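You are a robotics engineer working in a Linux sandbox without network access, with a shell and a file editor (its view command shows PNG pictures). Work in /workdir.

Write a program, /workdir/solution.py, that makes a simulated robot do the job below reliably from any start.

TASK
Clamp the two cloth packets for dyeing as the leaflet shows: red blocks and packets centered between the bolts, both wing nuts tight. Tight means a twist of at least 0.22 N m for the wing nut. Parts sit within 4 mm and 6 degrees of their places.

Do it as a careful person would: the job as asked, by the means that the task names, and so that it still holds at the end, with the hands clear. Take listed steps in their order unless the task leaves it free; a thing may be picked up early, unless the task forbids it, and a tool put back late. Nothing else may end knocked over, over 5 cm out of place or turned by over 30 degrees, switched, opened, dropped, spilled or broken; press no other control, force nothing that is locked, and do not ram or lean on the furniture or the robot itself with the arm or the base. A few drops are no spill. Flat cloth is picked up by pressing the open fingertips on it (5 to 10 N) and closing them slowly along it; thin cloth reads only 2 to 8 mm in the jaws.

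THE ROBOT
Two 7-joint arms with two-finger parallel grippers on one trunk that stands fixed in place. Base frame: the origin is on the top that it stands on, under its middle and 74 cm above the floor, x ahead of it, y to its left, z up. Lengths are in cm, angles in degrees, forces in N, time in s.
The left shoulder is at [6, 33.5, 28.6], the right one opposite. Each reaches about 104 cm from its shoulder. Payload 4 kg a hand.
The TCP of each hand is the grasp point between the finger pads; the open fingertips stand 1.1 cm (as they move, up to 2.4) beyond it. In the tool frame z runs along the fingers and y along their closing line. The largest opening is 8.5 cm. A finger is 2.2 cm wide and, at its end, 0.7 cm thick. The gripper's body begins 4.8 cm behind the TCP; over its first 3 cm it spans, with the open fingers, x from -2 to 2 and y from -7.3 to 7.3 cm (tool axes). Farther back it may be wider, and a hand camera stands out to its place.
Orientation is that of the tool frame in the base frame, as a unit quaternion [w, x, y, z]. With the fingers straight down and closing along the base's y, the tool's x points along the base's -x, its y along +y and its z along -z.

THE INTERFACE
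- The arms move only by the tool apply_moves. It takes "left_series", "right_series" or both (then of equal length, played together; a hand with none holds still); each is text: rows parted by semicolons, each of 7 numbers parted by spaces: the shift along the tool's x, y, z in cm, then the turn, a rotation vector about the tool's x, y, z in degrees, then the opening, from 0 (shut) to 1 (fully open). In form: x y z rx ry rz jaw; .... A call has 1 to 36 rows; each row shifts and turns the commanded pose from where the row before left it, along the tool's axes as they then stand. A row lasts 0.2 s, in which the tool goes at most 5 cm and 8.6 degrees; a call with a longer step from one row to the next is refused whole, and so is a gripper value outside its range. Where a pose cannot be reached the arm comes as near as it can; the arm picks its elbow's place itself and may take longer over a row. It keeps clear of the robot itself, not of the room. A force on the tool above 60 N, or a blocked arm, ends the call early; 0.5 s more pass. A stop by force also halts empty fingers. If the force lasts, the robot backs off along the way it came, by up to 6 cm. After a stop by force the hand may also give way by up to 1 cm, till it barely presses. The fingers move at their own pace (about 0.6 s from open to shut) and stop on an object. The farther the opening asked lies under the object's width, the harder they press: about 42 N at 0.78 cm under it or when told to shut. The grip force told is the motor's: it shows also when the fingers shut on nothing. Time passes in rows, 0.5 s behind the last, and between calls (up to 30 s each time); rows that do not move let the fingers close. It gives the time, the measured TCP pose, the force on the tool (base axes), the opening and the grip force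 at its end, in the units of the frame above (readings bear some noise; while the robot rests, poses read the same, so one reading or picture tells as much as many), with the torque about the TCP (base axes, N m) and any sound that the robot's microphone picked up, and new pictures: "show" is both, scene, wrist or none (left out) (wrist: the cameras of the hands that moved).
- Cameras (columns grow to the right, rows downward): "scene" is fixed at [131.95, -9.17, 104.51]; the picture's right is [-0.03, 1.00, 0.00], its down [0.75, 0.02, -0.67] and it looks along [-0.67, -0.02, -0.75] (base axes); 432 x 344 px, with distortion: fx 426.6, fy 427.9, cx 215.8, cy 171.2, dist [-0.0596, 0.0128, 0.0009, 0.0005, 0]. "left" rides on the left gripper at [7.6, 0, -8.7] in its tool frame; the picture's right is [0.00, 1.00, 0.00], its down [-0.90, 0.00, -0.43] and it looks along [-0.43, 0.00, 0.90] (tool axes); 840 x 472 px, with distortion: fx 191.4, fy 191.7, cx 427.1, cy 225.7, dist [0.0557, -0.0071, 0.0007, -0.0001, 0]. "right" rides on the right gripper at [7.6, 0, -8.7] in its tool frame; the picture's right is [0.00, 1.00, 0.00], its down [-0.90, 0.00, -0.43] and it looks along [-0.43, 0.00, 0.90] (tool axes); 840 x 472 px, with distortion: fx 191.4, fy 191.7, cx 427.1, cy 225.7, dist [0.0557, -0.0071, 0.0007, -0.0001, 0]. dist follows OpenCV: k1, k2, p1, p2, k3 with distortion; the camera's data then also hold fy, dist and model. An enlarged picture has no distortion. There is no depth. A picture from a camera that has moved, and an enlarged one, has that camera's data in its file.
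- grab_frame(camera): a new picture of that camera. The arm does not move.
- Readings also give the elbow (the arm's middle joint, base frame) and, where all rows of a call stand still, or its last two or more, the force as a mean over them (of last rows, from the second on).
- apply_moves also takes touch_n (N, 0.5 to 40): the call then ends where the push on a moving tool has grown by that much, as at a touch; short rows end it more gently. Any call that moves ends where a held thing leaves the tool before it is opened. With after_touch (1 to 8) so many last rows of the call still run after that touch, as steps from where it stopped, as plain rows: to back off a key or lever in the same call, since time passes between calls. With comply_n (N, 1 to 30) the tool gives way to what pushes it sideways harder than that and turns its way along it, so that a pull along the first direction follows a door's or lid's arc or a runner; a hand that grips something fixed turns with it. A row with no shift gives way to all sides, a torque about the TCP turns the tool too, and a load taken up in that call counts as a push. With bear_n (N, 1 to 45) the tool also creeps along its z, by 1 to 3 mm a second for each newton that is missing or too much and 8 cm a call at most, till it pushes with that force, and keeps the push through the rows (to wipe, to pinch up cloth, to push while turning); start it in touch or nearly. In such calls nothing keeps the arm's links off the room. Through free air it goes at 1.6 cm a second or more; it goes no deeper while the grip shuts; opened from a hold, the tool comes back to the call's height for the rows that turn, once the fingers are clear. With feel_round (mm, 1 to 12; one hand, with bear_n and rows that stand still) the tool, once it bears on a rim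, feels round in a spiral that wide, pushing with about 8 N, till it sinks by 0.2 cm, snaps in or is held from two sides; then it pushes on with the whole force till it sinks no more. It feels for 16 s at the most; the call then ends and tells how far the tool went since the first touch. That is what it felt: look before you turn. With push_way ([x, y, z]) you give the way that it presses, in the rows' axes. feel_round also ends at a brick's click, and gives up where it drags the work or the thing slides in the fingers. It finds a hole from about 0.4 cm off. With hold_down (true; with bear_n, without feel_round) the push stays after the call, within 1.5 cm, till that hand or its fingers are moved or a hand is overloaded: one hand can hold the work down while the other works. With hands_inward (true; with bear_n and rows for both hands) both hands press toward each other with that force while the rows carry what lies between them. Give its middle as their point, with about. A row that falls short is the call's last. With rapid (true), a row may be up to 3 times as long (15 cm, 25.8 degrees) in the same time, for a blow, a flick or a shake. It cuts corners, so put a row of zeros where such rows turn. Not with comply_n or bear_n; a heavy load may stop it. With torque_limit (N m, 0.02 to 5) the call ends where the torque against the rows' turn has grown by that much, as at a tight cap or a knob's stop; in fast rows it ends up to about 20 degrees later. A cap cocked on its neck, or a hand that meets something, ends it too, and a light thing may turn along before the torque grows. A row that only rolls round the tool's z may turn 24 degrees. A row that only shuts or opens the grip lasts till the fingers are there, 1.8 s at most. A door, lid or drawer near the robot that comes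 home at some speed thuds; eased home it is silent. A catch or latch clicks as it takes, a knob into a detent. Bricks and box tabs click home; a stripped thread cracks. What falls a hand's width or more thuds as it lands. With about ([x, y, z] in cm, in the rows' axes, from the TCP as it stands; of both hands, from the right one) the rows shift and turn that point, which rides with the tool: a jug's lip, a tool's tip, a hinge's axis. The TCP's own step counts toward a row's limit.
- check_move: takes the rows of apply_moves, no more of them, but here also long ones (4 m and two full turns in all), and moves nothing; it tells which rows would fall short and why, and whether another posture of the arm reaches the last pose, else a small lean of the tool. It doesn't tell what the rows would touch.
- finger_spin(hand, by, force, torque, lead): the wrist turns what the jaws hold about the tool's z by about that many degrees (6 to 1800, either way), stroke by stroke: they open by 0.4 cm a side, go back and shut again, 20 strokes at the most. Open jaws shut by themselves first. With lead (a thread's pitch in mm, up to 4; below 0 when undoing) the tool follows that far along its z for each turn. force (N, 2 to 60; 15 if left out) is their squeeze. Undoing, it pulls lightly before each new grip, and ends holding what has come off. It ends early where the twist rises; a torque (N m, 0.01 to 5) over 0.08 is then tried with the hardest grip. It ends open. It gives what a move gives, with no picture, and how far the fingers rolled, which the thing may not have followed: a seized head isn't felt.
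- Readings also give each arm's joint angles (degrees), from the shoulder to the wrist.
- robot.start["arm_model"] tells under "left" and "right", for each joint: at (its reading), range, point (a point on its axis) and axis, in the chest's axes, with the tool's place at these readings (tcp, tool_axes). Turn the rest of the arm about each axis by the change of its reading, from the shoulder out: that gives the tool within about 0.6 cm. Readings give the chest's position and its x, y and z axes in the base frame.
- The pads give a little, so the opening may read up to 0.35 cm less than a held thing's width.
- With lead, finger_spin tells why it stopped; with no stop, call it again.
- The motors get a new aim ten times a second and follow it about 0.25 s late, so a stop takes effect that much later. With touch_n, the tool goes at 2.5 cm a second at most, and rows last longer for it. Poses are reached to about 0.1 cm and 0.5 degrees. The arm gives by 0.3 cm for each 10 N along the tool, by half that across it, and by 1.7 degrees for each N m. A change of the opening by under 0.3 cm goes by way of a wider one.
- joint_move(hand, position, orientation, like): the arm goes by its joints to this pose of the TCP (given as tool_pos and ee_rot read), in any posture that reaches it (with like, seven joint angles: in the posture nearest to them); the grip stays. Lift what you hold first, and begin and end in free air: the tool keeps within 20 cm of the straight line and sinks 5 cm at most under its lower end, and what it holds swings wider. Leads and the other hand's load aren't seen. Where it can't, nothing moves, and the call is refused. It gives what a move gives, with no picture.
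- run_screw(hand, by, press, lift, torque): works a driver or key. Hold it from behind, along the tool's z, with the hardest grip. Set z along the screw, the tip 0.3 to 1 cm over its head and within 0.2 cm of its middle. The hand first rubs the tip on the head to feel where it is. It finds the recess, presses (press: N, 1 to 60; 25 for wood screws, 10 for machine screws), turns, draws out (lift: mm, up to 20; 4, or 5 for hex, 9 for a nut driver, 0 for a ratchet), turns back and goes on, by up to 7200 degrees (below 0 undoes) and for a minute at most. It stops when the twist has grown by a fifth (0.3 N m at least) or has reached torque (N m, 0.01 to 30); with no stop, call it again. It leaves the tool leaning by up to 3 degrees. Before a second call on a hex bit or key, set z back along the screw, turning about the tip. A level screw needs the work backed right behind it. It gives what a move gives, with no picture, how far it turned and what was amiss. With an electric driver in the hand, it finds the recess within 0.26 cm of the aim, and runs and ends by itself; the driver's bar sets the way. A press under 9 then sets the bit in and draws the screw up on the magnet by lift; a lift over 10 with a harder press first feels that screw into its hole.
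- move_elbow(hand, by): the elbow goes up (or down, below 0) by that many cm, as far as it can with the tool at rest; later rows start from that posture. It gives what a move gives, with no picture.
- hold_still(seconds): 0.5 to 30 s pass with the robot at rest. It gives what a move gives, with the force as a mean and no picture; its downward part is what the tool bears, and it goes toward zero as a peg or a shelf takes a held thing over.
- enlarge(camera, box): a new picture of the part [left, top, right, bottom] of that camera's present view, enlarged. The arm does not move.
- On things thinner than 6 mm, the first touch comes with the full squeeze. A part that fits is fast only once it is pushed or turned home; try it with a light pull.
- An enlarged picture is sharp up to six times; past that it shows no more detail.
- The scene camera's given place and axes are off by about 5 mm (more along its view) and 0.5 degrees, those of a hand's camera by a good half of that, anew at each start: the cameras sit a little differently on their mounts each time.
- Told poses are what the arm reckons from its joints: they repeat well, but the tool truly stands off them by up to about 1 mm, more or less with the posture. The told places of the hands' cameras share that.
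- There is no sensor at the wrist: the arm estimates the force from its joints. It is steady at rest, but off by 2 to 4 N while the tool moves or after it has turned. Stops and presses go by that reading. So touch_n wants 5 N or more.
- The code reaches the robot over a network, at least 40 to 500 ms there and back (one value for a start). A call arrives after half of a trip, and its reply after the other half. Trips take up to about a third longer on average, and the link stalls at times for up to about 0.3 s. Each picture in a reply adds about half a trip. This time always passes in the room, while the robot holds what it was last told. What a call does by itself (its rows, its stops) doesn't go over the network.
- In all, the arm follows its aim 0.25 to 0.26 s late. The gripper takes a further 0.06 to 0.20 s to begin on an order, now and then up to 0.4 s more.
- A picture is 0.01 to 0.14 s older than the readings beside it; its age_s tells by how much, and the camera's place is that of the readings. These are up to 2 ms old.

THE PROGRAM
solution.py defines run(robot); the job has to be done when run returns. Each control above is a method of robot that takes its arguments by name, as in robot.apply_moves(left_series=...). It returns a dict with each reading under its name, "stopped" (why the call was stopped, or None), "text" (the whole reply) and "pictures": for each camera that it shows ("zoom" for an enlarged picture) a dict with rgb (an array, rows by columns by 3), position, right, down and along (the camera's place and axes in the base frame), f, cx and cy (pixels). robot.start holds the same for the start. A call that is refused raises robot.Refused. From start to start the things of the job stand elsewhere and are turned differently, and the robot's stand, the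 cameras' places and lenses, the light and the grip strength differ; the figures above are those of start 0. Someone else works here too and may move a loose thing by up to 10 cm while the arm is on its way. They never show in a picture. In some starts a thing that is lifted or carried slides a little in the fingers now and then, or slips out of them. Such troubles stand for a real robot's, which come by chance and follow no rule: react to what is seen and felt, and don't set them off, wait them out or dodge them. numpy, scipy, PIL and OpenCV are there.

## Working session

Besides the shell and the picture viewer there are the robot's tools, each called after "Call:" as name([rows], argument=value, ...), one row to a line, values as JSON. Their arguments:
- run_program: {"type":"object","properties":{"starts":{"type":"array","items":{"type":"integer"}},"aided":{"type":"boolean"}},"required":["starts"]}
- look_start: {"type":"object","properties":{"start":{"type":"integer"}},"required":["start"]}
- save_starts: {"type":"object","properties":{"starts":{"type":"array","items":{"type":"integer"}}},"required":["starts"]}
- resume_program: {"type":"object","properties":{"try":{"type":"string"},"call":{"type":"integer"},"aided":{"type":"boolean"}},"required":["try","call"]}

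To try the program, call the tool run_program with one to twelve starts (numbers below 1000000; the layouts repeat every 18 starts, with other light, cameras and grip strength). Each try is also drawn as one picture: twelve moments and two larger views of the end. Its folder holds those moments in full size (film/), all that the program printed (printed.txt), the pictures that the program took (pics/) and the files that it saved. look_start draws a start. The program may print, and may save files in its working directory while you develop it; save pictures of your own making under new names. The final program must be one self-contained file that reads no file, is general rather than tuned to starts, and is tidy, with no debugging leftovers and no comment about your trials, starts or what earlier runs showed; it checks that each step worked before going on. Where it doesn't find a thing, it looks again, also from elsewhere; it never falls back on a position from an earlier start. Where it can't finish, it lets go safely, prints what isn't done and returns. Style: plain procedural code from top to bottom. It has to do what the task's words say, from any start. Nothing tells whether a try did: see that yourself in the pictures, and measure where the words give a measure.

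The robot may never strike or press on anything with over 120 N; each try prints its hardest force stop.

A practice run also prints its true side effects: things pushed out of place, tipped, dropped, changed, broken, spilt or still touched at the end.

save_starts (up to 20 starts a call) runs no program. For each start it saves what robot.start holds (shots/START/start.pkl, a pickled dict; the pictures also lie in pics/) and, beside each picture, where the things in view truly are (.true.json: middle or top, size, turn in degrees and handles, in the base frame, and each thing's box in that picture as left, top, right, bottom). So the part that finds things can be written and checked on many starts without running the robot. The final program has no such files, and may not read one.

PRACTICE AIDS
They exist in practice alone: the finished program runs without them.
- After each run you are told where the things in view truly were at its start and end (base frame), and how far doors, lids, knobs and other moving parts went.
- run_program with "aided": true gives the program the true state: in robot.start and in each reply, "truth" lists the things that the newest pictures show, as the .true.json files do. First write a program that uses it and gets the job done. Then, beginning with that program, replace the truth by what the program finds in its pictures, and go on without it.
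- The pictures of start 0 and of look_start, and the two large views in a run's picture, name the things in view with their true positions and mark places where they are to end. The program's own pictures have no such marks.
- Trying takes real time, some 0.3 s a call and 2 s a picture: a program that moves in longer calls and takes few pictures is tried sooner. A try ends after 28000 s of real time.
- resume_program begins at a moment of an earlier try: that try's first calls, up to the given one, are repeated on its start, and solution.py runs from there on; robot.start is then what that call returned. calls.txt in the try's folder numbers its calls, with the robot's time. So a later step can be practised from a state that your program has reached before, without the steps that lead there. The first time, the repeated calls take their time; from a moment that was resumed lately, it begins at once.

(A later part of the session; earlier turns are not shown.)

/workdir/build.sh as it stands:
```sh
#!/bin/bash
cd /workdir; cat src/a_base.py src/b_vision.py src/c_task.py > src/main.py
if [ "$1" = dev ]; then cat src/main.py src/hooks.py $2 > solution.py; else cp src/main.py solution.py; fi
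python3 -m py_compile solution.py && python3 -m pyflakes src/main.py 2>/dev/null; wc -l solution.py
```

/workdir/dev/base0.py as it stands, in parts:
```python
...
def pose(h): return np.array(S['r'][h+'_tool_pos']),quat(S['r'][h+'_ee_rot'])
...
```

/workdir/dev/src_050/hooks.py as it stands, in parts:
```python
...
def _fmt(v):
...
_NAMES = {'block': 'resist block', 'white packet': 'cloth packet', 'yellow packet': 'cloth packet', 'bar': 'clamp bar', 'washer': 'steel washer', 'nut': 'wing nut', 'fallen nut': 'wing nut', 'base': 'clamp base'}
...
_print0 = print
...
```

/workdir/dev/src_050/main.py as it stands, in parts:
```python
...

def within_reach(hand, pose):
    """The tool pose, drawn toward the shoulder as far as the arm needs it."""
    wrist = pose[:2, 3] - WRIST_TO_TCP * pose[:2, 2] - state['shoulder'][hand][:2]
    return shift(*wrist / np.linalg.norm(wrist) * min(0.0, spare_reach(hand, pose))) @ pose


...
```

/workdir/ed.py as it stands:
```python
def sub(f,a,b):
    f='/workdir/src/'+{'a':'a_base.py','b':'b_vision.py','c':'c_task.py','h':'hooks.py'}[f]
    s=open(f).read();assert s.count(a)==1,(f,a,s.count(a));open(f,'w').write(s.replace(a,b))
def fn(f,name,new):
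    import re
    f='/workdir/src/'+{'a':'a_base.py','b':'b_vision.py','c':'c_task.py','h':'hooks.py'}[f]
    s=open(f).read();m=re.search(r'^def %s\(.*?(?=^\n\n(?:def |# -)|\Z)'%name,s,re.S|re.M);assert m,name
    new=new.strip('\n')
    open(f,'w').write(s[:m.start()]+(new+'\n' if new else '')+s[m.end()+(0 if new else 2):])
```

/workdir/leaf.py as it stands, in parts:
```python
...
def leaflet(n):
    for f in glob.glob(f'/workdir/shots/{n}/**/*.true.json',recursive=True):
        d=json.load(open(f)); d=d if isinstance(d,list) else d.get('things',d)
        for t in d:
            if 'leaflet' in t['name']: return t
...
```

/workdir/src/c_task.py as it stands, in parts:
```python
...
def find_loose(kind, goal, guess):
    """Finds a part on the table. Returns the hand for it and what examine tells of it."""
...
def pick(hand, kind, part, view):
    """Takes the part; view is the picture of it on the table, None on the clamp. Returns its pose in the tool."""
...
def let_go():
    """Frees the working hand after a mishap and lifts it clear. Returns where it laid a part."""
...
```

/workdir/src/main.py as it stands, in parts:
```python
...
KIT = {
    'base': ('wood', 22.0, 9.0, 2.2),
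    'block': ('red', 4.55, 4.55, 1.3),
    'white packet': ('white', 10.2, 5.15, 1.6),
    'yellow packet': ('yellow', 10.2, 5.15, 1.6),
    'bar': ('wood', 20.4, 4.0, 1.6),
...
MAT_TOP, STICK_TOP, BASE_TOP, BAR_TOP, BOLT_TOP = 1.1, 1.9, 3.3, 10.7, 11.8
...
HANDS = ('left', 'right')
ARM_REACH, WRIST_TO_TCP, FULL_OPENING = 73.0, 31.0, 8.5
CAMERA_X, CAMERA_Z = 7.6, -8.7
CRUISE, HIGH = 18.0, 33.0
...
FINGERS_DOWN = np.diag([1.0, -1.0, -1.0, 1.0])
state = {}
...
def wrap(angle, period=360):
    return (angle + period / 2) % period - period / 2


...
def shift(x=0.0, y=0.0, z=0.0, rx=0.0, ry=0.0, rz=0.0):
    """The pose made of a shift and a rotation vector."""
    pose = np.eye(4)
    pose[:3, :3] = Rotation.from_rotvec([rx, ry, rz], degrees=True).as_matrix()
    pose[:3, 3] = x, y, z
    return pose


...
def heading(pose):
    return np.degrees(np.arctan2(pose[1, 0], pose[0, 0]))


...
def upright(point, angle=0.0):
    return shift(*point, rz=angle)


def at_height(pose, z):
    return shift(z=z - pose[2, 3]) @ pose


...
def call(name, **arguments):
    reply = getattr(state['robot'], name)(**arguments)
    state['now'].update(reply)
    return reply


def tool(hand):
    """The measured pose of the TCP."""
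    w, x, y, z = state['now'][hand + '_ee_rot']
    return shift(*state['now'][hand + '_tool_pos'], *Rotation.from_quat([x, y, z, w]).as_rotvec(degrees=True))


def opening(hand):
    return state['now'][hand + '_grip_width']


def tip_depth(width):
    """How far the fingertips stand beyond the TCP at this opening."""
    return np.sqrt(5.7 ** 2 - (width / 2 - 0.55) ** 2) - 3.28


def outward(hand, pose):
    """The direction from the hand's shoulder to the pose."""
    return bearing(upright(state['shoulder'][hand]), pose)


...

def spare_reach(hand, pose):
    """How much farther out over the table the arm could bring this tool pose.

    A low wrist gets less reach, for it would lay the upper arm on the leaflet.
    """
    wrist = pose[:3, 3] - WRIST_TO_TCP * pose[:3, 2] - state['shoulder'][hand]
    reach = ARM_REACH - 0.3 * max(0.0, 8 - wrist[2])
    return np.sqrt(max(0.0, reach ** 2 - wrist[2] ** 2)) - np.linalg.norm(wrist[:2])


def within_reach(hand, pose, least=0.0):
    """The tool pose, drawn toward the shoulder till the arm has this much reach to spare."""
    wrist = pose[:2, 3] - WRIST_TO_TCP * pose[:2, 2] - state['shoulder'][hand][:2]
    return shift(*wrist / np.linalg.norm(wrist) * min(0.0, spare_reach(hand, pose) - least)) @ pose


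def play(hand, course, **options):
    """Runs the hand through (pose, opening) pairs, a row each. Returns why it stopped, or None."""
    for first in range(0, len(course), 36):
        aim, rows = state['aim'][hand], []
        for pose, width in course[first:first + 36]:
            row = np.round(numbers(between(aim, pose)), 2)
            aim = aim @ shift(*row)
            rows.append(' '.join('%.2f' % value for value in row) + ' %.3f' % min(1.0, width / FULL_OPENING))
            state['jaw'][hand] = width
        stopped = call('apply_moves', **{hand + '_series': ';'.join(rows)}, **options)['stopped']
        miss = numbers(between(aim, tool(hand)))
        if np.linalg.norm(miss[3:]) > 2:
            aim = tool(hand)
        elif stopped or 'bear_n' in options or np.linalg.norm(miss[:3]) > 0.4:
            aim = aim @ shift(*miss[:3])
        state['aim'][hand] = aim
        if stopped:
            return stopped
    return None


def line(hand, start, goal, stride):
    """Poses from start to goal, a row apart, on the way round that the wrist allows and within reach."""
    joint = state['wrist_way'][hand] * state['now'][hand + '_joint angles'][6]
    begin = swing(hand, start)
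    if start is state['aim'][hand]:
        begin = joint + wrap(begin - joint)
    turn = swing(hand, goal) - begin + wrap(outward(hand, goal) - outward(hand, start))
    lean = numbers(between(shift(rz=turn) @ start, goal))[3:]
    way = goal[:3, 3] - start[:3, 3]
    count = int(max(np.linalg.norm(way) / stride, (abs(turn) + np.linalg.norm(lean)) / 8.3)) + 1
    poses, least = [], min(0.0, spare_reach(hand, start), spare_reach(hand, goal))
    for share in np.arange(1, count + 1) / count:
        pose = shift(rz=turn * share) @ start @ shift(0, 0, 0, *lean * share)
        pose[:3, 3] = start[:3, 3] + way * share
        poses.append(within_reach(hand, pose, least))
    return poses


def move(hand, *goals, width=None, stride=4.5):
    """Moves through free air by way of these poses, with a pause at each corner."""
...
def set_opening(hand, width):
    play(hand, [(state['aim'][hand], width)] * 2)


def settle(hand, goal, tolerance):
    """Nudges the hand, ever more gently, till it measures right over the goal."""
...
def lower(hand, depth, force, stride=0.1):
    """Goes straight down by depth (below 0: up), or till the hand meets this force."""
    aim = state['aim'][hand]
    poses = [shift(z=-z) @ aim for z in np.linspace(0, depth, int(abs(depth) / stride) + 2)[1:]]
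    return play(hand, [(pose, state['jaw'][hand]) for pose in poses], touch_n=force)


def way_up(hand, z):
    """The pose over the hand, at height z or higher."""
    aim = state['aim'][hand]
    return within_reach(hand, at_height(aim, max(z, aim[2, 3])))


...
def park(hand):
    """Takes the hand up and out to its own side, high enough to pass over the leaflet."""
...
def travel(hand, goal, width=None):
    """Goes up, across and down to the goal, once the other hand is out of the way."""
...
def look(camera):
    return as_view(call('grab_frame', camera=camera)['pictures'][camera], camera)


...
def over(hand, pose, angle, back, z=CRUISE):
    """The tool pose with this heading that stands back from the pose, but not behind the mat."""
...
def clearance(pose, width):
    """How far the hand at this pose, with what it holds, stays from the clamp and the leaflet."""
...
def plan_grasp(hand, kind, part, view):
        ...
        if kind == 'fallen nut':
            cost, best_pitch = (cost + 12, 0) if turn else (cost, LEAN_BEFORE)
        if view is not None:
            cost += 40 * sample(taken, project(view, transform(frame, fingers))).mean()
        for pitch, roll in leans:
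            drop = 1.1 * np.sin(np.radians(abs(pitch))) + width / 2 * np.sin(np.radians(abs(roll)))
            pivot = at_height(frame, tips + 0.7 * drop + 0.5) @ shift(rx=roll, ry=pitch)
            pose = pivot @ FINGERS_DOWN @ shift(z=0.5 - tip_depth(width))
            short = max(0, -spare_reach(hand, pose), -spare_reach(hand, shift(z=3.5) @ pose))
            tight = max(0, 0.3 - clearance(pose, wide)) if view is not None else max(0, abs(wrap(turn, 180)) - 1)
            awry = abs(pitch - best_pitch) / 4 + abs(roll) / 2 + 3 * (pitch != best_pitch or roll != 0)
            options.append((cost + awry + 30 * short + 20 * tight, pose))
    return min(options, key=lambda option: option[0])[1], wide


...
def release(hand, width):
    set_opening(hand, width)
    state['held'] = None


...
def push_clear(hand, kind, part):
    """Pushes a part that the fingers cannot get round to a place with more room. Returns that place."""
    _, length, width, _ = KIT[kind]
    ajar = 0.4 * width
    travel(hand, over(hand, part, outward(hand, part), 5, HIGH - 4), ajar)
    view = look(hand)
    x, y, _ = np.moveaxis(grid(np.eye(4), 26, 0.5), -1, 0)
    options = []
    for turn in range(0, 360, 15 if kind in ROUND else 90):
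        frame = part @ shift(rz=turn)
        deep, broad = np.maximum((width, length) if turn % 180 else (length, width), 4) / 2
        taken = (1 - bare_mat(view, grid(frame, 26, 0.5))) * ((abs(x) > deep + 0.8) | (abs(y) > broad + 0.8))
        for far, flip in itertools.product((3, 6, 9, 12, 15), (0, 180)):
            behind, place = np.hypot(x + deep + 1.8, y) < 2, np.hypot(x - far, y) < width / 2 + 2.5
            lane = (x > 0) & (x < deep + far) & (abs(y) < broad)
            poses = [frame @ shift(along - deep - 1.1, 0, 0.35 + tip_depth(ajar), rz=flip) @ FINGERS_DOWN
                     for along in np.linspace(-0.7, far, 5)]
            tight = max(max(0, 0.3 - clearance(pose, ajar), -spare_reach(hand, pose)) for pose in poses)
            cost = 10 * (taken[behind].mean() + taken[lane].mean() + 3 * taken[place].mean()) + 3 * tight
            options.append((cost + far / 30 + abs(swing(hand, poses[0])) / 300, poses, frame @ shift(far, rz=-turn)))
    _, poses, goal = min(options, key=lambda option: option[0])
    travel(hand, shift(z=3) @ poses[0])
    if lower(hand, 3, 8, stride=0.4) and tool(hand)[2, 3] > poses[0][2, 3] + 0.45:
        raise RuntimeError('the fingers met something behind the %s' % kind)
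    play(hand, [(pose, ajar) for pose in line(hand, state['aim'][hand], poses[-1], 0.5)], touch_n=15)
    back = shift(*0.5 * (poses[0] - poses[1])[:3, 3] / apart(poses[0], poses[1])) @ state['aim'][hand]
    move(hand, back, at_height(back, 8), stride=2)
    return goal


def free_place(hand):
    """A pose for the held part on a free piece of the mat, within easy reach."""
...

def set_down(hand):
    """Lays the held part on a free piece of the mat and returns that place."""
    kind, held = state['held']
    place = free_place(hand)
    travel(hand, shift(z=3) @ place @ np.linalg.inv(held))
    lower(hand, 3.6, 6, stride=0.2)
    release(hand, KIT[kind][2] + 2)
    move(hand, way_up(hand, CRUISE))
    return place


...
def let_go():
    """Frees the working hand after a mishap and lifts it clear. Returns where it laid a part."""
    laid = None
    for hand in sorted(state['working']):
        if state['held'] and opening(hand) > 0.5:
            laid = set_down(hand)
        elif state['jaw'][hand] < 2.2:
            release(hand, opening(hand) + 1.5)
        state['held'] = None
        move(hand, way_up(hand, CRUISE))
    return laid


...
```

```bash
cd /workdir; grep -h -o "[^|]\{0,60\}left the tool[^']\{0,80\}" runs/056_start73[236]/printed.txt | head -5; mkdir -p dev/src_056; cp src/*.py dev/src_056/; python3 - <<'E'
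from ed import *
sub('a','ARM_REACH, WRIST_TO_TCP, FULL_OPENING = 73.0, 31.0, 8.5','ARM_FOLDED, ARM_REACH = 25.0, 73.0      # from the shoulder to the wrist\nWRIST_TO_TCP, FULL_OPENING = 31.0, 8.5')
fn('a','spare_reach','''
def wrist_offset(hand, pose):
    """The way from the hand's shoulder to its wrist at this tool pose."""
    return pose[:3, 3] - WRIST_TO_TCP * pose[:3, 2] - state['shoulder'][hand]


def spare_reach(hand, pose):
    """How much farther out over the table the arm could bring this tool pose.

    A low wrist gets less reach, for it would lay the upper arm on the leaflet.
    """
    x, y, z = wrist_offset(hand, pose)
    reach = ARM_REACH - 0.3 * max(0.0, 8 - z)
    return np.sqrt(max(0.0, reach ** 2 - z ** 2)) - np.hypot(x, y)


def misfit(hand, pose):
    """How far this tool pose lies nearer than the folded arm can come; below 0, beyond the stretched arm."""
    x, y, z = wrist_offset(hand, pose)
    return max(0.0, np.sqrt(max(0.0, ARM_FOLDED ** 2 - z ** 2)) - np.hypot(x, y)) + min(0.0, spare_reach(hand, pose))


def moved_out(hand, pose, distance):
    """The tool pose, moved over the table by this much away from the shoulder."""
    way = wrist_offset(hand, pose)[:2]
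    return shift(*distance * way / np.linalg.norm(way)) @ pose
''')
fn('a','within_reach','''
def within_reach(hand, pose):
    return moved_out(hand, pose, misfit(hand, pose))
''')
sub('a',"poses.append(within_reach(hand, pose, least))","poses.append(moved_out(hand, pose, min(0.0, spare_reach(hand, pose) - least)))")
sub('a',"""        if stopped:
            return stopped
    return None
""","""        if stopped and 'left the tool' in stopped:
            state['held'] = None
        if stopped:
            return stopped
    return None
""")
sub('c',"short = max(0, -spare_reach(hand, pose), -spare_reach(hand, shift(z=3.5) @ pose))","short = max(abs(misfit(hand, pose)), abs(misfit(hand, shift(z=3.5) @ pose)))")
sub('c',"tight = max(max(0, 0.3 - clearance(pose, ajar), -spare_reach(hand, pose)) for pose in poses)","tight = max(max(0.3 - clearance(pose, ajar), abs(misfit(hand, pose))) for pose in poses)")
fn('c','set_down','''
def tip_over(hand):
    """Lets go of a washer that stands on its edge between the fingers, and pushes it over."""
    release(hand, 1.4)
    low = at_height(state['aim'][hand], MAT_TOP + 1.1 + tip_depth(1.4))
    move(hand, low, low @ shift(y=2.6), stride=0.5)


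def set_down(hand):
    """Lays the held part on a free piece of the mat and returns that place."""
    kind, held = state['held']
    place = free_place(hand)
    travel(hand, shift(z=3) @ place @ np.linalg.inv(held))
    lower(hand, 3.6, 6, stride=0.2)
    if kind == 'washer' and opening(hand) < 1:
        tip_over(hand)
    else:
        release(hand, KIT[kind][2] + 2)
    move(hand, way_up(hand, CRUISE))
    return place
''')
sub('c',"""    \"\"\"Frees the working hand after a mishap and lifts it clear. Returns where it laid a part.\"\"\"
    laid = None
    for hand in sorted(state['working']):
        if state['held'] and opening(hand) > 0.5:
""","""    \"\"\"Frees the working hand after a mishap and lifts it clear. Returns where it laid a part.

    Fingers that read shut may still pinch a washer by its faces or a nut by a wing.
    \"\"\"
    laid = None
    for hand in sorted(state['working']):
        if state['held'] and (opening(hand) > 0.5 or state['held'][0] in ('washer', 'nut', 'fallen nut')):
""")
E
./build.sh dev; awk 'length>120' src/main.py; grep -n "within_reach(.*least\|within_reach(hand, [^)]*, [0-9]" src/main.py; grep -rh "left the tool" runs/05[0-5]*/log.txt | cut -c1-400 | head -3
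```

```text
e was stopped: stopped in row 2 (left hand): the held thing left the tool; the commanded pose is now the measured one
 was stopped: stopped in row 5 (right hand): the held thing left the tool; the commanded pose is now the measured one
 was stopped: stopped in row 1 (right hand): the held thing left the tool; the commanded pose is now the measured one
1591 solution.py
291:    return within_reach(hand, at_height(aim, max(z, aim[2, 3])))
327:    above = within_reach(hand, at_height(goal, max(start[2, 3], goal[2, 3])))
1012:    move(hand, within_reach(hand, shift(z=max(1.6, 4 - part[2, 3])) @ state['aim'][hand]), stride=1.5)
1204:    carry(hand, within_reach(hand, upright(waiting[:3, 3], angle) @ np.linalg.inv(state['held'][1])))
 462.4    #242 l 3 {'touch_n': 10} D[62.01 -4.12 3.90|h-29.8 t8.5] w 1.98 F [0.6, -0.4, 0.9] Tz 0.03 J 32 76 -9 23 8 90 -5 stopped in row 3 (left hand): the held thing left the tool; the commanded pose is now the measured one ['hardest press of base, trunk or arm so far: 39 N']
 332.4    #194 l 3 {'touch_n': 10} D[46.29 -14.63 3.99|h-45.0 t7.8] w 1.99 F [0.7, -3.3, -1.4] Tz -0.02 J 45 65 -14 49 12 75 -11 stopped in row 3 (left hand): the held thing left the tool; the commanded pose is now the measured one 
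 361.4    #213 l 24 {'touch_n': 6} D[46.03 -8.64 14.07|h54.3 t0.3] w 1.99 F [0.6, 1.3, 2.9] Tz 0.1 J 50 44 8 72 -6 64 -96 stopped in row 13 (left hand): the held thing left the tool; the commanded pose is now the measured one 
```

```bash
cd /workdir; python3 - <<'E'
from ed import *
sub('a','"""How far this tool pose lies nearer than the folded arm can come; below 0, beyond the stretched arm."""','"""How far this tool pose must move away from the shoulder to come within reach; below 0, toward it."""')
E
cat > dev/x11.py <<'E'
def tighten_both(): pass
_rd=run_down
def run_down(side): pass
E
./build.sh dev dev/x11.py
```

```text
1594 solution.py
```

Call:
run_program(starts=[737,742,731], aided=true)

```text
start 737: the program ran to its end; ended at 386 s after 216 calls; force stops 0; side effects: none; picture: runs/058_start737/film.png
truly, at the start (base frame, cm): resist block middle [38.5, -23.0, 1.8], turned 45.0 degrees; cloth packet middle [23.0, -15.6, 1.9], turned 47.0 degrees; cloth packet middle [29.7, -19.8, 1.9], turned 41.0 degrees; resist block middle [32.9, -29.4, 1.8], turned 45.0 degrees; clamp bar middle [53.0, -10.6, 1.9], turned 47.0 degrees; steel washer middle [66.1, 4.6, 2.0], turned 45.0 degrees; steel washer middle [60.5, 10.2, 2.0], turned 45.0 degrees; wing nut middle [71.8, 10.2, 2.2], turned 65.0 degrees; wing nut middle [67.1, 14.5, 2.2], turned 65.0 degrees; clamp leaflet middle [31.2, 23.1, 13.3], turned 46.0 degrees; clamp base middle [43.5, -1.1, 6.4], turned 45.0 degrees; project board middle [46.3, -3.9, 1.0], turned 45.0 degrees
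truly, at the end (base frame, cm): resist block middle [43.5, -0.9, 3.9], turned 75.0 degrees; cloth packet middle [43.5, -1.1, 5.4], turned 45.0 degrees; cloth packet middle [43.4, -0.9, 7.0], turned 45.0 degrees; resist block middle [43.4, -0.9, 8.4], turned 75.0 degrees; clamp bar middle [43.5, -1.0, 9.9], turned 44.0 degrees; steel washer middle [37.8, -6.6, 10.8], turned 135.0 degrees; steel washer middle [49.2, 4.6, 10.8], turned 31.0 degrees; wing nut middle [37.7, -6.6, 12.6], turned -157.0 degrees; wing nut middle [49.1, 4.6, 12.6], turned -100.0 degrees; clamp leaflet middle [31.2, 23.1, 13.3], turned 46.0 degrees; yellow t-shirt middle [74.1, 49.0, 3.2], its own corners (two of the hem, then the upper outer ends) [[80.0, 43.8, 0.1], [74.3, 48.3, 0.1], [77.6, 59.5, 0.1], [72.5, 39.7, 0.1]], the middle of its top edge [69.8, 56.5, 0.5], 20% lying open; yarn cake middle [47.7, 72.5, 3.0], turned 18.0 degrees
185 Trying again: the bar is no longer where it was
381 Done: the packets are clamped and both wing nuts are tight.

start 742: the program ran to its end; ended at 488 s after 226 calls; force stops 0; side effects: none; picture: runs/058_start742/film.png
truly, at the start (base frame, cm): resist block middle [62.6, -24.4, 1.8], turned 45.0 degrees; cloth packet middle [46.5, -28.0, 1.9], turned 93.0 degrees; cloth packet middle [55.0, -28.0, 1.9], turned 86.0 degrees; resist block middle [64.0, -32.5, 1.8], turned 90.0 degrees; clamp bar middle [72.8, -15.3, 1.6], turned 91.0 degrees; steel washer middle [63.5, 15.0, 2.0], turned 90.0 degrees; steel washer middle [55.5, 15.0, 2.0], turned 90.0 degrees; wing nut middle [63.5, 23.0, 2.2], turned 110.0 degrees; wing nut middle [53.6, 23.3, 2.2], turned 9.0 degrees; clamp base middle [51.5, -5.0, 6.4], turned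 90.0 degrees; clamp leaflet middle [23.2, 1.5, 13.3], turned 98.0 degrees; project board middle [55.5, -5.0, 1.0], turned 90.0 degrees
truly, at the end (base frame, cm): cloth packet middle [51.6, -5.0, 5.4], turned 90.0 degrees; cloth packet middle [51.6, -4.9, 7.0], turned 90.0 degrees; resist block middle [51.6, -4.8, 8.4], turned 180.0 degrees; clamp bar middle [51.6, -4.9, 9.9], turned 90.0 degrees; steel washer middle [51.5, -12.9, 10.8], turned 121.0 degrees; steel washer middle [51.5, 3.1, 10.8], turned 24.0 degrees; wing nut middle [51.5, 3.0, 12.6], turned 81.0 degrees; wing nut middle [51.5, -13.0, 12.6], turned -120.0 degrees; yellow t-shirt middle [37.7, 52.1, 3.2], its own corners (two of the hem, then the upper outer ends) [[45.6, 52.5, 0.1], [38.4, 51.7, 0.1], [32.8, 61.9, 0.1], [43.2, 44.4, 0.1]], the middle of its top edge [29.3, 54.3, 0.5], 20% lying open
249 Trying again: the bar lay aslant on the edge of the mat
437 Trying again: the nut is no longer where it was
481 Done: the packets are clamped and both wing nuts are tight.

start 731: the program ran to its end; ended at 415 s after 225 calls; force stops 0; side effects: none; picture: runs/058_start731/film.png
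truly, at the start (base frame, cm): resist block middle [58.5, -19.0, 1.8], turned 90.0 degrees; cloth packet middle [41.5, -23.0, 1.9], turned 93.0 degrees; cloth packet middle [50.0, -23.0, 1.9], turned 86.0 degrees; resist block middle [57.7, -28.9, 1.8], turned -40.0 degrees; clamp bar middle [62.2, 1.3, 1.9], turned -63.0 degrees; steel washer middle [58.5, 20.0, 2.0], turned 90.0 degrees; steel washer middle [50.5, 20.0, 2.0], turned 90.0 degrees; wing nut middle [58.5, 28.0, 2.2], turned 110.0 degrees; wing nut middle [50.5, 28.0, 2.2], turned 130.0 degrees; clamp base middle [46.5, 0.0, 6.4], turned 90.0 degrees; project board middle [50.5, 0.0, 1.0], turned 90.0 degrees; clamp leaflet middle [17.4, -5.1, 13.3], turned 94.0 degrees; yellow t-shirt middle [32.7, 57.1, 3.2], its own corners (two of the hem, then the upper outer ends) [[40.6, 57.5, 0.1], [33.4, 56.7, 0.1], [27.8, 66.9, 0.1], [38.2, 49.4, 0.1]], the middle of its top edge [24.3, 59.3, 0.5], 20% lying open
truly, at the end (base frame, cm): cloth packet middle [46.6, 0.0, 5.4], turned 90.0 degrees; cloth packet middle [46.5, 0.0, 7.0], turned 90.0 degrees; resist block middle [46.5, 0.1, 8.4], turned 41.0 degrees; clamp bar middle [46.6, 0.0, 9.9], turned -90.0 degrees; steel washer middle [46.5, -7.9, 10.8], turned 144.0 degrees; steel washer middle [46.5, 8.0, 10.8], turned 35.0 degrees; wing nut middle [46.5, -8.0, 12.6], turned 59.0 degrees; wing nut middle [46.5, 8.0, 12.6], turned 82.0 degrees; yellow t-shirt middle [32.7, 57.1, 3.2], its own corners (two of the hem, then the upper outer ends) [[40.6, 57.5, 0.1], [33.4, 56.7, 0.1], [27.8, 66.9, 0.1], [38.2, 49.4, 0.1]], the middle of its top edge [24.3, 59.3, 0.5], 20% lying open
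155 Trying again: a move was stopped: stopped in row 8 (right hand): the held thing left the tool; the commanded pose is now the
172 Trying again: the block is no longer where it was
409 Done: the packets are clamped and both wing nuts are tight.
```

```bash
cd /workdir; cat > dev/x12.py <<'E'
import random as _r
def truth(kind, near):
    T=[t for t in state['now']['truth'] if t['name']==_NAMES[kind]]
    return min(T, key=lambda t: np.linalg.norm(np.array(t['centre'])-near[:3,3])) if T else None
def say(t): return 'unseen' if t is None else '%s y%s t%s'%(t['centre'],t['yaw'],t['tilt'])
def relocate(kind, guess, xy, turn=0):
    hand,shape,part,view=find_loose(kind,state['base'],guess)
    held=pick(hand,shape,part,view)
    place=upright([*xy,MAT_TOP+1.3],heading(tool(hand)@held)+turn)
    a=outward(hand,place)
    for lean in range(0,40,4):
        R=shift(rz=a)@shift(ry=lean)@shift(rz=-a); pl=R@place; pl[:3,3]=place[:3,3]+[0,0,lean*KIT[kind][1]/160]
        pose=pl@np.linalg.inv(held)
        if misfit(hand,pose)==0: break
    travel(hand,pose); release(hand,KIT[kind][2]+2); move(hand,way_up(hand,CRUISE)); look(hand)
    _print0('MOVED',kind,say(truth(kind,place)),'lean',lean)
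    park(hand)
    return place
def edge_test():
    hand,shape,part,view=find_loose('washer',state['base'],None)
    held=pick(hand,shape,part,view)
    place=free_place(hand)
    a=outward(hand,place)
    travel(hand,upright([*place[:2,3],CRUISE+6],a+70)@FINGERS_DOWN)
    hor=upright([*place[:2,3],CRUISE+6],a+70)@shift(ry=-90)@FINGERS_DOWN
    start=state['aim'][hand]
    play(hand,[(start@shift(ry=s*90/12),0) for s in range(1,13)])
    _print0('hor',_fmt(tool(hand)),np.round(tool(hand)[:3,2],2))
    hor=state['aim'][hand]
    play(hand,[(at_height(hor,z),0) for z in np.linspace(hor[2,3],9,6)],touch_n=10)
    release(hand,4); call('hold_still',seconds=1)
    hor=state['aim'][hand]
    play(hand,[(at_height(hor,z),4) for z in np.linspace(hor[2,3],CRUISE+6,6)])
    hor=state['aim'][hand]
    play(hand,[(hor@shift(ry=-s*90/12),4) for s in range(1,13)])
    look(hand)
    t=truth('washer',place); _print0('DROPPED',say(t))
    if t['tilt']<70: return
    g=upright([*t['centre'][:2],MAT_TOP+0.55+tip_depth(0)],a+70)@FINGERS_DOWN
    travel(hand,shift(z=4)@g,2.5); settle(hand,shift(z=4)@g,0.1); move(hand,g,stride=1); set_opening(hand,0)
    state['held']=('washer',held)
    move(hand,way_up(hand,CRUISE)); look(hand)
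    _print0('PINCHED',opening(hand),say(truth('washer',tool(hand))))
    laid=let_go(); look(hand)
    _print0('LAID',_fmt(laid),say(truth('washer',laid)))
    found=find_loose('washer',state['base'],laid)
    _print0('FOUND',_fmt(found[2]))
_inst=install
_v=[None]
def install(step,carried=False):
    if carried: return _inst(step,carried)
    if step==0:
        _v[0]=v=_r.choice([0,1,2])
        _print0('variant',v)
        for _ in range(2):
            try: edge_test()
            except RuntimeError as e: _print0('edge test failed',e); let_go()
        relocate('white packet',None,[(17,-22),(16,-19),(18,-19)][v],[0,-20,60][v])
        relocate('block',upright([32.9,-29.4,MAT_TOP]),[(25,-32.7),(23.5,-33),(25,-35)][v])
    if step==4: raise LookupError('enough')
    return _inst(step,carried)
E
./build.sh dev dev/x12.py
```

```text
1652 solution.py
```

Call:
run_program(starts=[35,53,71], aided=true)

```text
start 35: the program ran to its end; ended at 267 s after 135 calls; force stops 0; side effects: none; picture: runs/059_start35/film.png
truly, at the start (base frame, cm): resist block middle [38.5, -23.0, 1.8], turned 45.0 degrees; cloth packet middle [23.0, -15.6, 1.9], turned 47.0 degrees; cloth packet middle [29.7, -19.8, 1.9], turned 41.0 degrees; resist block middle [32.9, -29.4, 1.8], turned 45.0 degrees; clamp bar middle [53.0, -10.6, 1.9], turned 47.0 degrees; steel washer middle [66.1, 4.6, 2.0], turned 45.0 degrees; steel washer middle [60.5, 10.2, 2.0], turned 45.0 degrees; wing nut middle [71.8, 10.2, 2.2], turned 65.0 degrees; wing nut middle [67.1, 14.5, 2.2], turned 65.0 degrees; clamp leaflet middle [31.2, 23.1, 13.3], turned 46.0 degrees; clamp base middle [43.5, -1.1, 6.4], turned 45.0 degrees; project board middle [46.3, -3.9, 1.0], turned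 45.0 degrees
truly, at the end (base frame, cm): resist block middle [38.5, -23.0, 1.8], turned 45.0 degrees; cloth packet middle [23.0, -15.6, 1.9], turned 47.0 degrees; cloth packet middle [29.7, -19.8, 1.9], turned 41.0 degrees; resist block middle [32.9, -29.4, 1.8], turned 45.0 degrees; clamp bar middle [53.0, -10.6, 1.9], turned 47.0 degrees; steel washer middle [63.1, 1.4, 2.2], turned 131.0 degrees; steel washer middle [63.5, 3.3, 2.2], turned 130.0 degrees; wing nut middle [71.8, 10.2, 2.2], turned 65.0 degrees; wing nut middle [67.1, 14.5, 2.2], turned 65.0 degrees; clamp leaflet middle [31.3, 22.9, 13.3], turned 47.0 degrees; yellow t-shirt middle [74.1, 49.0, 3.2], its own corners (two of the hem, then the upper outer ends) [[80.0, 43.8, 0.1], [74.3, 48.3, 0.1], [77.6, 59.5, 0.1], [72.5, 39.7, 0.1]], the middle of its top edge [69.8, 56.5, 0.5], 20% lying open; yarn cake middle [47.7, 72.5, 3.0], turned 18.0 degrees
variant 1
hor [63.09 1.50 24.01|h122.0 t90.0] [0.76 0.65 0.  ]
DROPPED [64.1, 2.7, 2.2] y131.0 t90
PINCHED 2.21 [64.1, 2.7, 16.2] y131.0 t90
LAID [63.04 1.49 1.10|h40.6 t0.0] [63.1, 1.5, 2.2] y131.0 t90
FOUND [60.39 10.34 1.90|h0.0 t0.0]
hor [62.51 1.93 24.05|h-70.7 t90.0] [0.76 0.65 0.  ]
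DROPPED [63.1, 1.5, 2.2] y131.0 t90
PINCHED 2.21 [63.1, 1.4, 16.2] y131.0 t90
LAID [63.04 1.49 1.10|h40.9 t0.0] [63.1, 1.4, 2.2] y131.0 t90
260 Gave up: no washer is to be found. Not done: block, white packet, yellow packet, block, bar, washer, washer, n

start 53: the program ran to its end; ended at 409 s after 233 calls; force stops 0; side effects: none; picture: runs/059_start53/film.png
truly, at the start (base frame, cm): resist block middle [38.5, -23.0, 1.8], turned 45.0 degrees; cloth packet middle [23.0, -15.6, 1.9], turned 47.0 degrees; cloth packet middle [29.7, -19.8, 1.9], turned 41.0 degrees; resist block middle [32.9, -29.4, 1.8], turned 45.0 degrees; clamp bar middle [53.0, -10.6, 1.9], turned 47.0 degrees; steel washer middle [66.1, 4.6, 2.0], turned 45.0 degrees; steel washer middle [60.5, 10.2, 2.0], turned 45.0 degrees; wing nut middle [71.8, 10.2, 2.2], turned 65.0 degrees; wing nut middle [67.1, 14.5, 2.2], turned 65.0 degrees; clamp leaflet middle [31.2, 23.1, 13.3], turned 46.0 degrees; clamp base middle [43.5, -1.1, 6.4], turned 45.0 degrees; project board middle [46.3, -3.9, 1.0], turned 45.0 degrees
truly, at the end (base frame, cm): resist block middle [43.6, -1.0, 3.9], turned 69.0 degrees; cloth packet middle [43.5, -1.1, 5.4], turned 45.0 degrees; cloth packet middle [43.5, -1.0, 7.0], turned 45.0 degrees; resist block middle [43.6, -1.0, 8.4], turned 75.0 degrees; clamp bar middle [53.0, -10.6, 1.9], turned 47.0 degrees; steel washer middle [65.2, 0.1, 1.2], turned -70.0 degrees; steel washer middle [60.5, 10.2, 2.0], turned 45.0 degrees; wing nut middle [71.8, 10.2, 2.2], turned 65.0 degrees; wing nut middle [67.1, 14.5, 2.2], turned 65.0 degrees; clamp leaflet middle [31.1, 22.7, 13.3], turned 47.0 degrees; yellow t-shirt middle [74.1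, 49.0, 3.2], its own corners (two of the hem, then the upper outer ends) [[80.0, 43.8, 0.1], [74.3, 48.3, 0.1], [77.6, 59.5, 0.1], [72.5, 39.7, 0.1]], the middle of its top edge [69.8, 56.5, 0.5], 20% lying open; yarn cake middle [47.7, 72.5, 3.0], turned 18.0 degrees
variant 0
hor D[63.48 1.35 24.08|h109.0 t90.0] [ 0.76  0.65 -0.  ]
DROPPED [64.8, 1.7, 2.2] y131.0 t90
PINCHED 0.0 [65.8, 2.5, 1.2] y113.0 t0
LAID [55.00 14.40 1.10|h41.0 t0.0] [60.5, 10.2, 2.0] y45.0 t0
FOUND [60.54 10.24 1.90|h0.0 t0.0]
hor D[64.94 -0.03 24.09|h110.1 t89.5] [ 0.76  0.64 -0.01]
DROPPED [69.1, -2.2, 2.2] y-48.0 t90
PINCHED 2.21 [67.0, -1.0, 16.2] y-48.0 t90
LAID [65.00 -0.10 1.10|h40.2 t0.0] [65.2, 0.1, 1.2] y-70.0 t0
FOUND [65.21 0.15 1.10|h0.0 t0.0]
MOVED white packet [16.9, -22.1, 1.9] y47.0 t0 lean 16
MOVED block [25.0, -32.7, 1.8] y45.0 t0 lean 8
403 Gave up: enough. Not done: bar, washer, washer, nut, nut, tightening the nuts.

start 71: the program ran to its end; ended at 394 s after 242 calls; force stops 0; side effects: none; picture: runs/059_start71/film.png
truly, at the start (base frame, cm): resist block middle [38.5, -23.0, 1.8], turned 45.0 degrees; cloth packet middle [23.1, -15.6, 1.9], turned 47.0 degrees; cloth packet middle [29.7, -19.8, 1.9], turned 41.0 degrees; resist block middle [32.9, -29.3, 1.8], turned 45.0 degrees; clamp bar middle [53.0, -10.6, 1.9], turned 47.0 degrees; steel washer middle [66.1, 4.6, 2.0], turned 45.0 degrees; steel washer middle [60.5, 10.3, 2.0], turned 45.0 degrees; wing nut middle [71.8, 10.3, 2.2], turned 65.0 degrees; wing nut middle [67.1, 14.5, 2.2], turned 66.0 degrees; clamp leaflet middle [31.2, 23.1, 13.3], turned 46.0 degrees; clamp base middle [43.5, -1.1, 6.4], turned 45.0 degrees; project board middle [46.3, -3.9, 1.0], turned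 45.0 degrees
truly, at the end (base frame, cm): resist block middle [43.5, -1.0, 3.9], turned 76.0 degrees; cloth packet middle [43.6, -1.1, 5.4], turned 45.0 degrees; cloth packet middle [43.5, -1.0, 7.0], turned 45.0 degrees; resist block middle [43.5, -1.0, 8.4], turned 75.0 degrees; clamp bar middle [53.0, -10.6, 1.9], turned 47.0 degrees; steel washer middle [62.6, -0.1, 1.2], turned 152.0 degrees; steel washer middle [62.2, 1.3, 1.4], turned 151.0 degrees; wing nut middle [71.8, 10.3, 2.2], turned 65.0 degrees; wing nut middle [67.1, 14.5, 2.2], turned 65.0 degrees; clamp leaflet middle [31.0, 22.9, 13.3], turned 47.0 degrees; yellow t-shirt middle [74.1, 49.1, 3.2], its own corners (two of the hem, then the upper outer ends) [[80.0, 43.8, 0.1], [74.3, 48.3, 0.1], [77.5, 59.5, 0.1], [72.5, 39.7, 0.1]], the middle of its top edge [69.7, 56.6, 0.5], 20% lying open; yarn cake middle [47.7, 72.5, 3.0], turned 18.0 degrees
variant 0
hor [63.00 1.41 23.98|h-114.8 t89.9] [0.76 0.65 0.  ]
DROPPED [64.3, 1.7, 2.2] y129.0 t90
PINCHED 2.2 [64.4, 1.8, 16.3] y130.0 t90
LAID [63.53 0.92 1.10|h40.2 t0.0] [63.6, 0.7, 2.2] y129.0 t90
FOUND [60.48 10.22 1.90|h0.0 t0.0]
hor D[62.00 1.99 24.33|h96.0 t89.4] [ 0.77  0.64 -0.01]
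DROPPED [62.4, 0.9, 1.4] y155.0 t171
PINCHED 0.0 [62.2, 1.3, 1.4] y151.0 t173
LAID [55.03 14.42 1.10|h40.7 t0.0] [62.2, 1.3, 1.4] y151.0 t173
FOUND [62.26 1.30 1.10|h0.0 t0.0]
MOVED white packet [16.9, -22.1, 1.9] y47.0 t0 lean 16
MOVED block [25.0, -32.6, 1.8] y45.0 t0 lean 8
254 Trying again: the white packet is no longer where it was
389 Gave up: enough. Not done: bar, washer, washer, nut, nut, tightening the nuts.
```

```bash
cd /workdir; python3 - <<'E'
s=open('dev/x12.py').read()
s=s.replace("tip_depth(0)],a+70)@FINGERS_DOWN","tip_depth(0)],a+wrap(t['yaw']-a,180))@FINGERS_DOWN")
s=s.replace("    state['held']=('washer',held)\n    move(hand,way_up","    state['held']=('washer',held)\n    move(hand,way_up")
i=s.index("        relocate('white packet'")
s=s[:i]+"    raise LookupError('enough')\n"
open('dev/x13.py','w').write(s)
E
tail -14 dev/x13.py; ./build.sh dev dev/x13.py; grep -n "plan_grasp\|pick \|!!\|set_down" runs/059_start53/log.txt | cut -c1-200 | tail -22; grep -h "hardest press" runs/059_start*/log.txt | cut -c1-260 | head -8
```

```text
    _print0('LAID',_fmt(laid),say(truth('washer',laid)))
    found=find_loose('washer',state['base'],laid)
    _print0('FOUND',_fmt(found[2]))
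_inst=install
_v=[None]
def install(step,carried=False):
    if carried: return _inst(step,carried)
    if step==0:
        _v[0]=v=_r.choice([0,1,2])
        _print0('variant',v)
        for _ in range(2):
            try: edge_test()
            except RuntimeError as e: _print0('edge test failed',e); let_go()
    raise LookupError('enough')
1649 solution.py
168: 168.7 set_down (left) -> [65.00 -0.10 1.10|h40.2 t0.0]  c0.1
184: 185.3 plan_grasp (right white packet [23.04 -15.54 1.10|h46.7 t0.0] view103) -> (D[23.04 -15.54 3.35|h46.7 t0.0] 7.15)  c0.1
196: 195.0 pick (right white packet [23.04 -15.54 1.10|h46.7 t0.0] view103) -> D[0.00 0.00 2.31|h0.0 t0.0]  c0.2
209: 207.9 plan_grasp (right block [32.93 -29.37 1.10|h0.0 t0.0] view116) -> (D[32.93 -29.37 3.45|h15.0 t0.0] 6.55)  c0.2
221: 217.3 pick (right block [32.93 -29.37 1.10|h0.0 t0.0] view116) -> D[-0.07 0.00 2.39|h0.0 t0.0]  c0.3
236: 231.7 plan_grasp (right block [38.54 -22.98 1.10|h0.0 t0.0] view130) -> (D[38.54 -22.98 3.45|h15.0 t0.0] 6.55)  c0.3
247: 241.3 pick (right block [38.54 -22.98 1.10|h0.0 t0.0] view130) -> D[-0.02 0.00 2.33|h0.0 t0.0]  c0.4
280: 263.8 plan_grasp (right white packet [16.95 -22.04 1.10|h46.6 t0.0] view148) -> (D[17.31 -21.66 3.52|h46.6 t20.0] 7.15)  c0.1
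292: 273.7 pick (right white packet [16.95 -22.04 1.10|h46.6 t0.0] view148) -> D[0.40 0.00 2.54|h0.0 t20.0]  c0.2
293: 273.7 == set_down (right)
303: 285.9 set_down (right) -> [39.48 -24.60 1.10|h46.8 t0.0]  c0.2
310: 287.6 plan_grasp (right white packet [39.54 -24.55 1.10|h46.7 t0.0] view163) -> (D[39.54 -24.55 3.35|h46.7 t0.0] 7.15)  c0.1
321: 297.3 pick (right white packet [39.54 -24.55 1.10|h46.7 t0.0] view163) -> D[0.12 0.00 2.21|h0.0 t0.0]  c0.2
354: 319.7 plan_grasp (right yellow packet [29.71 -19.84 1.10|h41.0 t0.0] view181) -> (D[29.71 -19.84 3.35|h41.0 t0.0] 7.15)  c0.1
366: 329.3 pick (right yellow packet [29.71 -19.84 1.10|h41.0 t0.0] view181) -> D[-0.06 0.00 2.30|h0.0 t0.0]  c0.2
397: 350.2 plan_grasp (right block [25.01 -32.74 1.10|h0.0 t0.0] view198) -> (D[25.35 -32.74 3.58|h0.0 t12.0] 6.55)  c0.3
409: 359.4 pick (right block [25.01 -32.74 1.10|h0.0 t0.0] view198) -> D[0.14 0.00 2.52|h0.0 t12.0]  c0.4
410: 359.4 == set_down (right)
421: 371.3 set_down (right) -> [41.97 -23.09 1.10|h0.2 t0.0]  c0.1
429: 374.1 plan_grasp (right block [42.00 -23.16 1.10|h0.0 t0.0] view214) -> (D[42.00 -23.16 3.45|h15.0 t0.0] 6.55)  c0.3
441: 383.6 pick (right block [42.00 -23.16 1.10|h0.0 t0.0] view214) -> D[-0.03 0.00 2.37|h0.0 t0.0]  c0.4
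469: 403.3 !! Gave up: enough. Not done: bar, washer, washer, nut, nut, tightening the nuts.
  83.6    #35 l 6 {'touch_n': 10} D[63.11 1.26 9.62|h110.3 t89.8] w 2.35 F [1.6, 1.4, -0.6] Tz 0.03 J 69 85 28 58 60 80 -136  ['the left upper arm leant on something, up to 43 N', 'hardest press of base, trunk or arm so far: 47 N']
  85.2    #36 l 2  D[63.08 1.36 9.50|h110.3 t89.8] w 4.04 F [1.3, 1.1, -1.3] Tz 0.04 J 69 85 28 58 60 80 -136  ['the left upper arm leant on something, up to 44 N', 'hardest press of base, trunk or arm so far: 49 N']
  89.2    #38 l 6  [63.07 1.51 23.46|h122.0 t90.0] w 4.04 F [1.0, 0.9, -2.5] Tz -0.09 J 70 69 29 67 63 79 -129  ['the left upper arm leant on something, up to 44 N', 'hardest press of base, trunk or arm so far: 49 N']
  92.5    #39 l 12  D[63.09 1.53 23.41|h40.5 t0.3] w 4.04 F [0.2, 0.9, -0.6] Tz -0.13 J 26 54 -10 34 8 92 -72  ['hardest press of base, trunk or arm so far: 49 N']
  95.3    #41 l 6  D[64.07 2.73 7.93|h40.6 t0.2] w 2.56 F [0.8, 0.2, 0.9] Tz -0.24 J 24 60 -10 52 9 69 -73  ['hardest press of base, trunk or arm so far: 49 N']
  96.9    #42 l 4  D[64.08 2.73 3.91|h40.6 t0.1] w 2.56 F [2.1, 0.7, 1.0] Tz -0.11 J 24 62 -10 53 9 65 -73  ['hardest press of base, trunk or arm so far: 49 N']
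  98.3    #43 l 2  D[64.09 2.74 3.98|h40.6 t0.1] w 2.21 F [2.0, 1.2, 0.8] Tz -0.16 J 24 62 -10 53 9 65 -73  ['hardest press of base, trunk or arm so far: 49 N']
 100.1    #44 l 4  D[64.06 2.74 17.98|h40.6 t0.1] w 2.21 F [0.4, 1.2, -0.5] Tz -0.3 J 24 55 -10 43 8 83 -71  ['hardest press of base, trunk or arm so far: 49 N']
```

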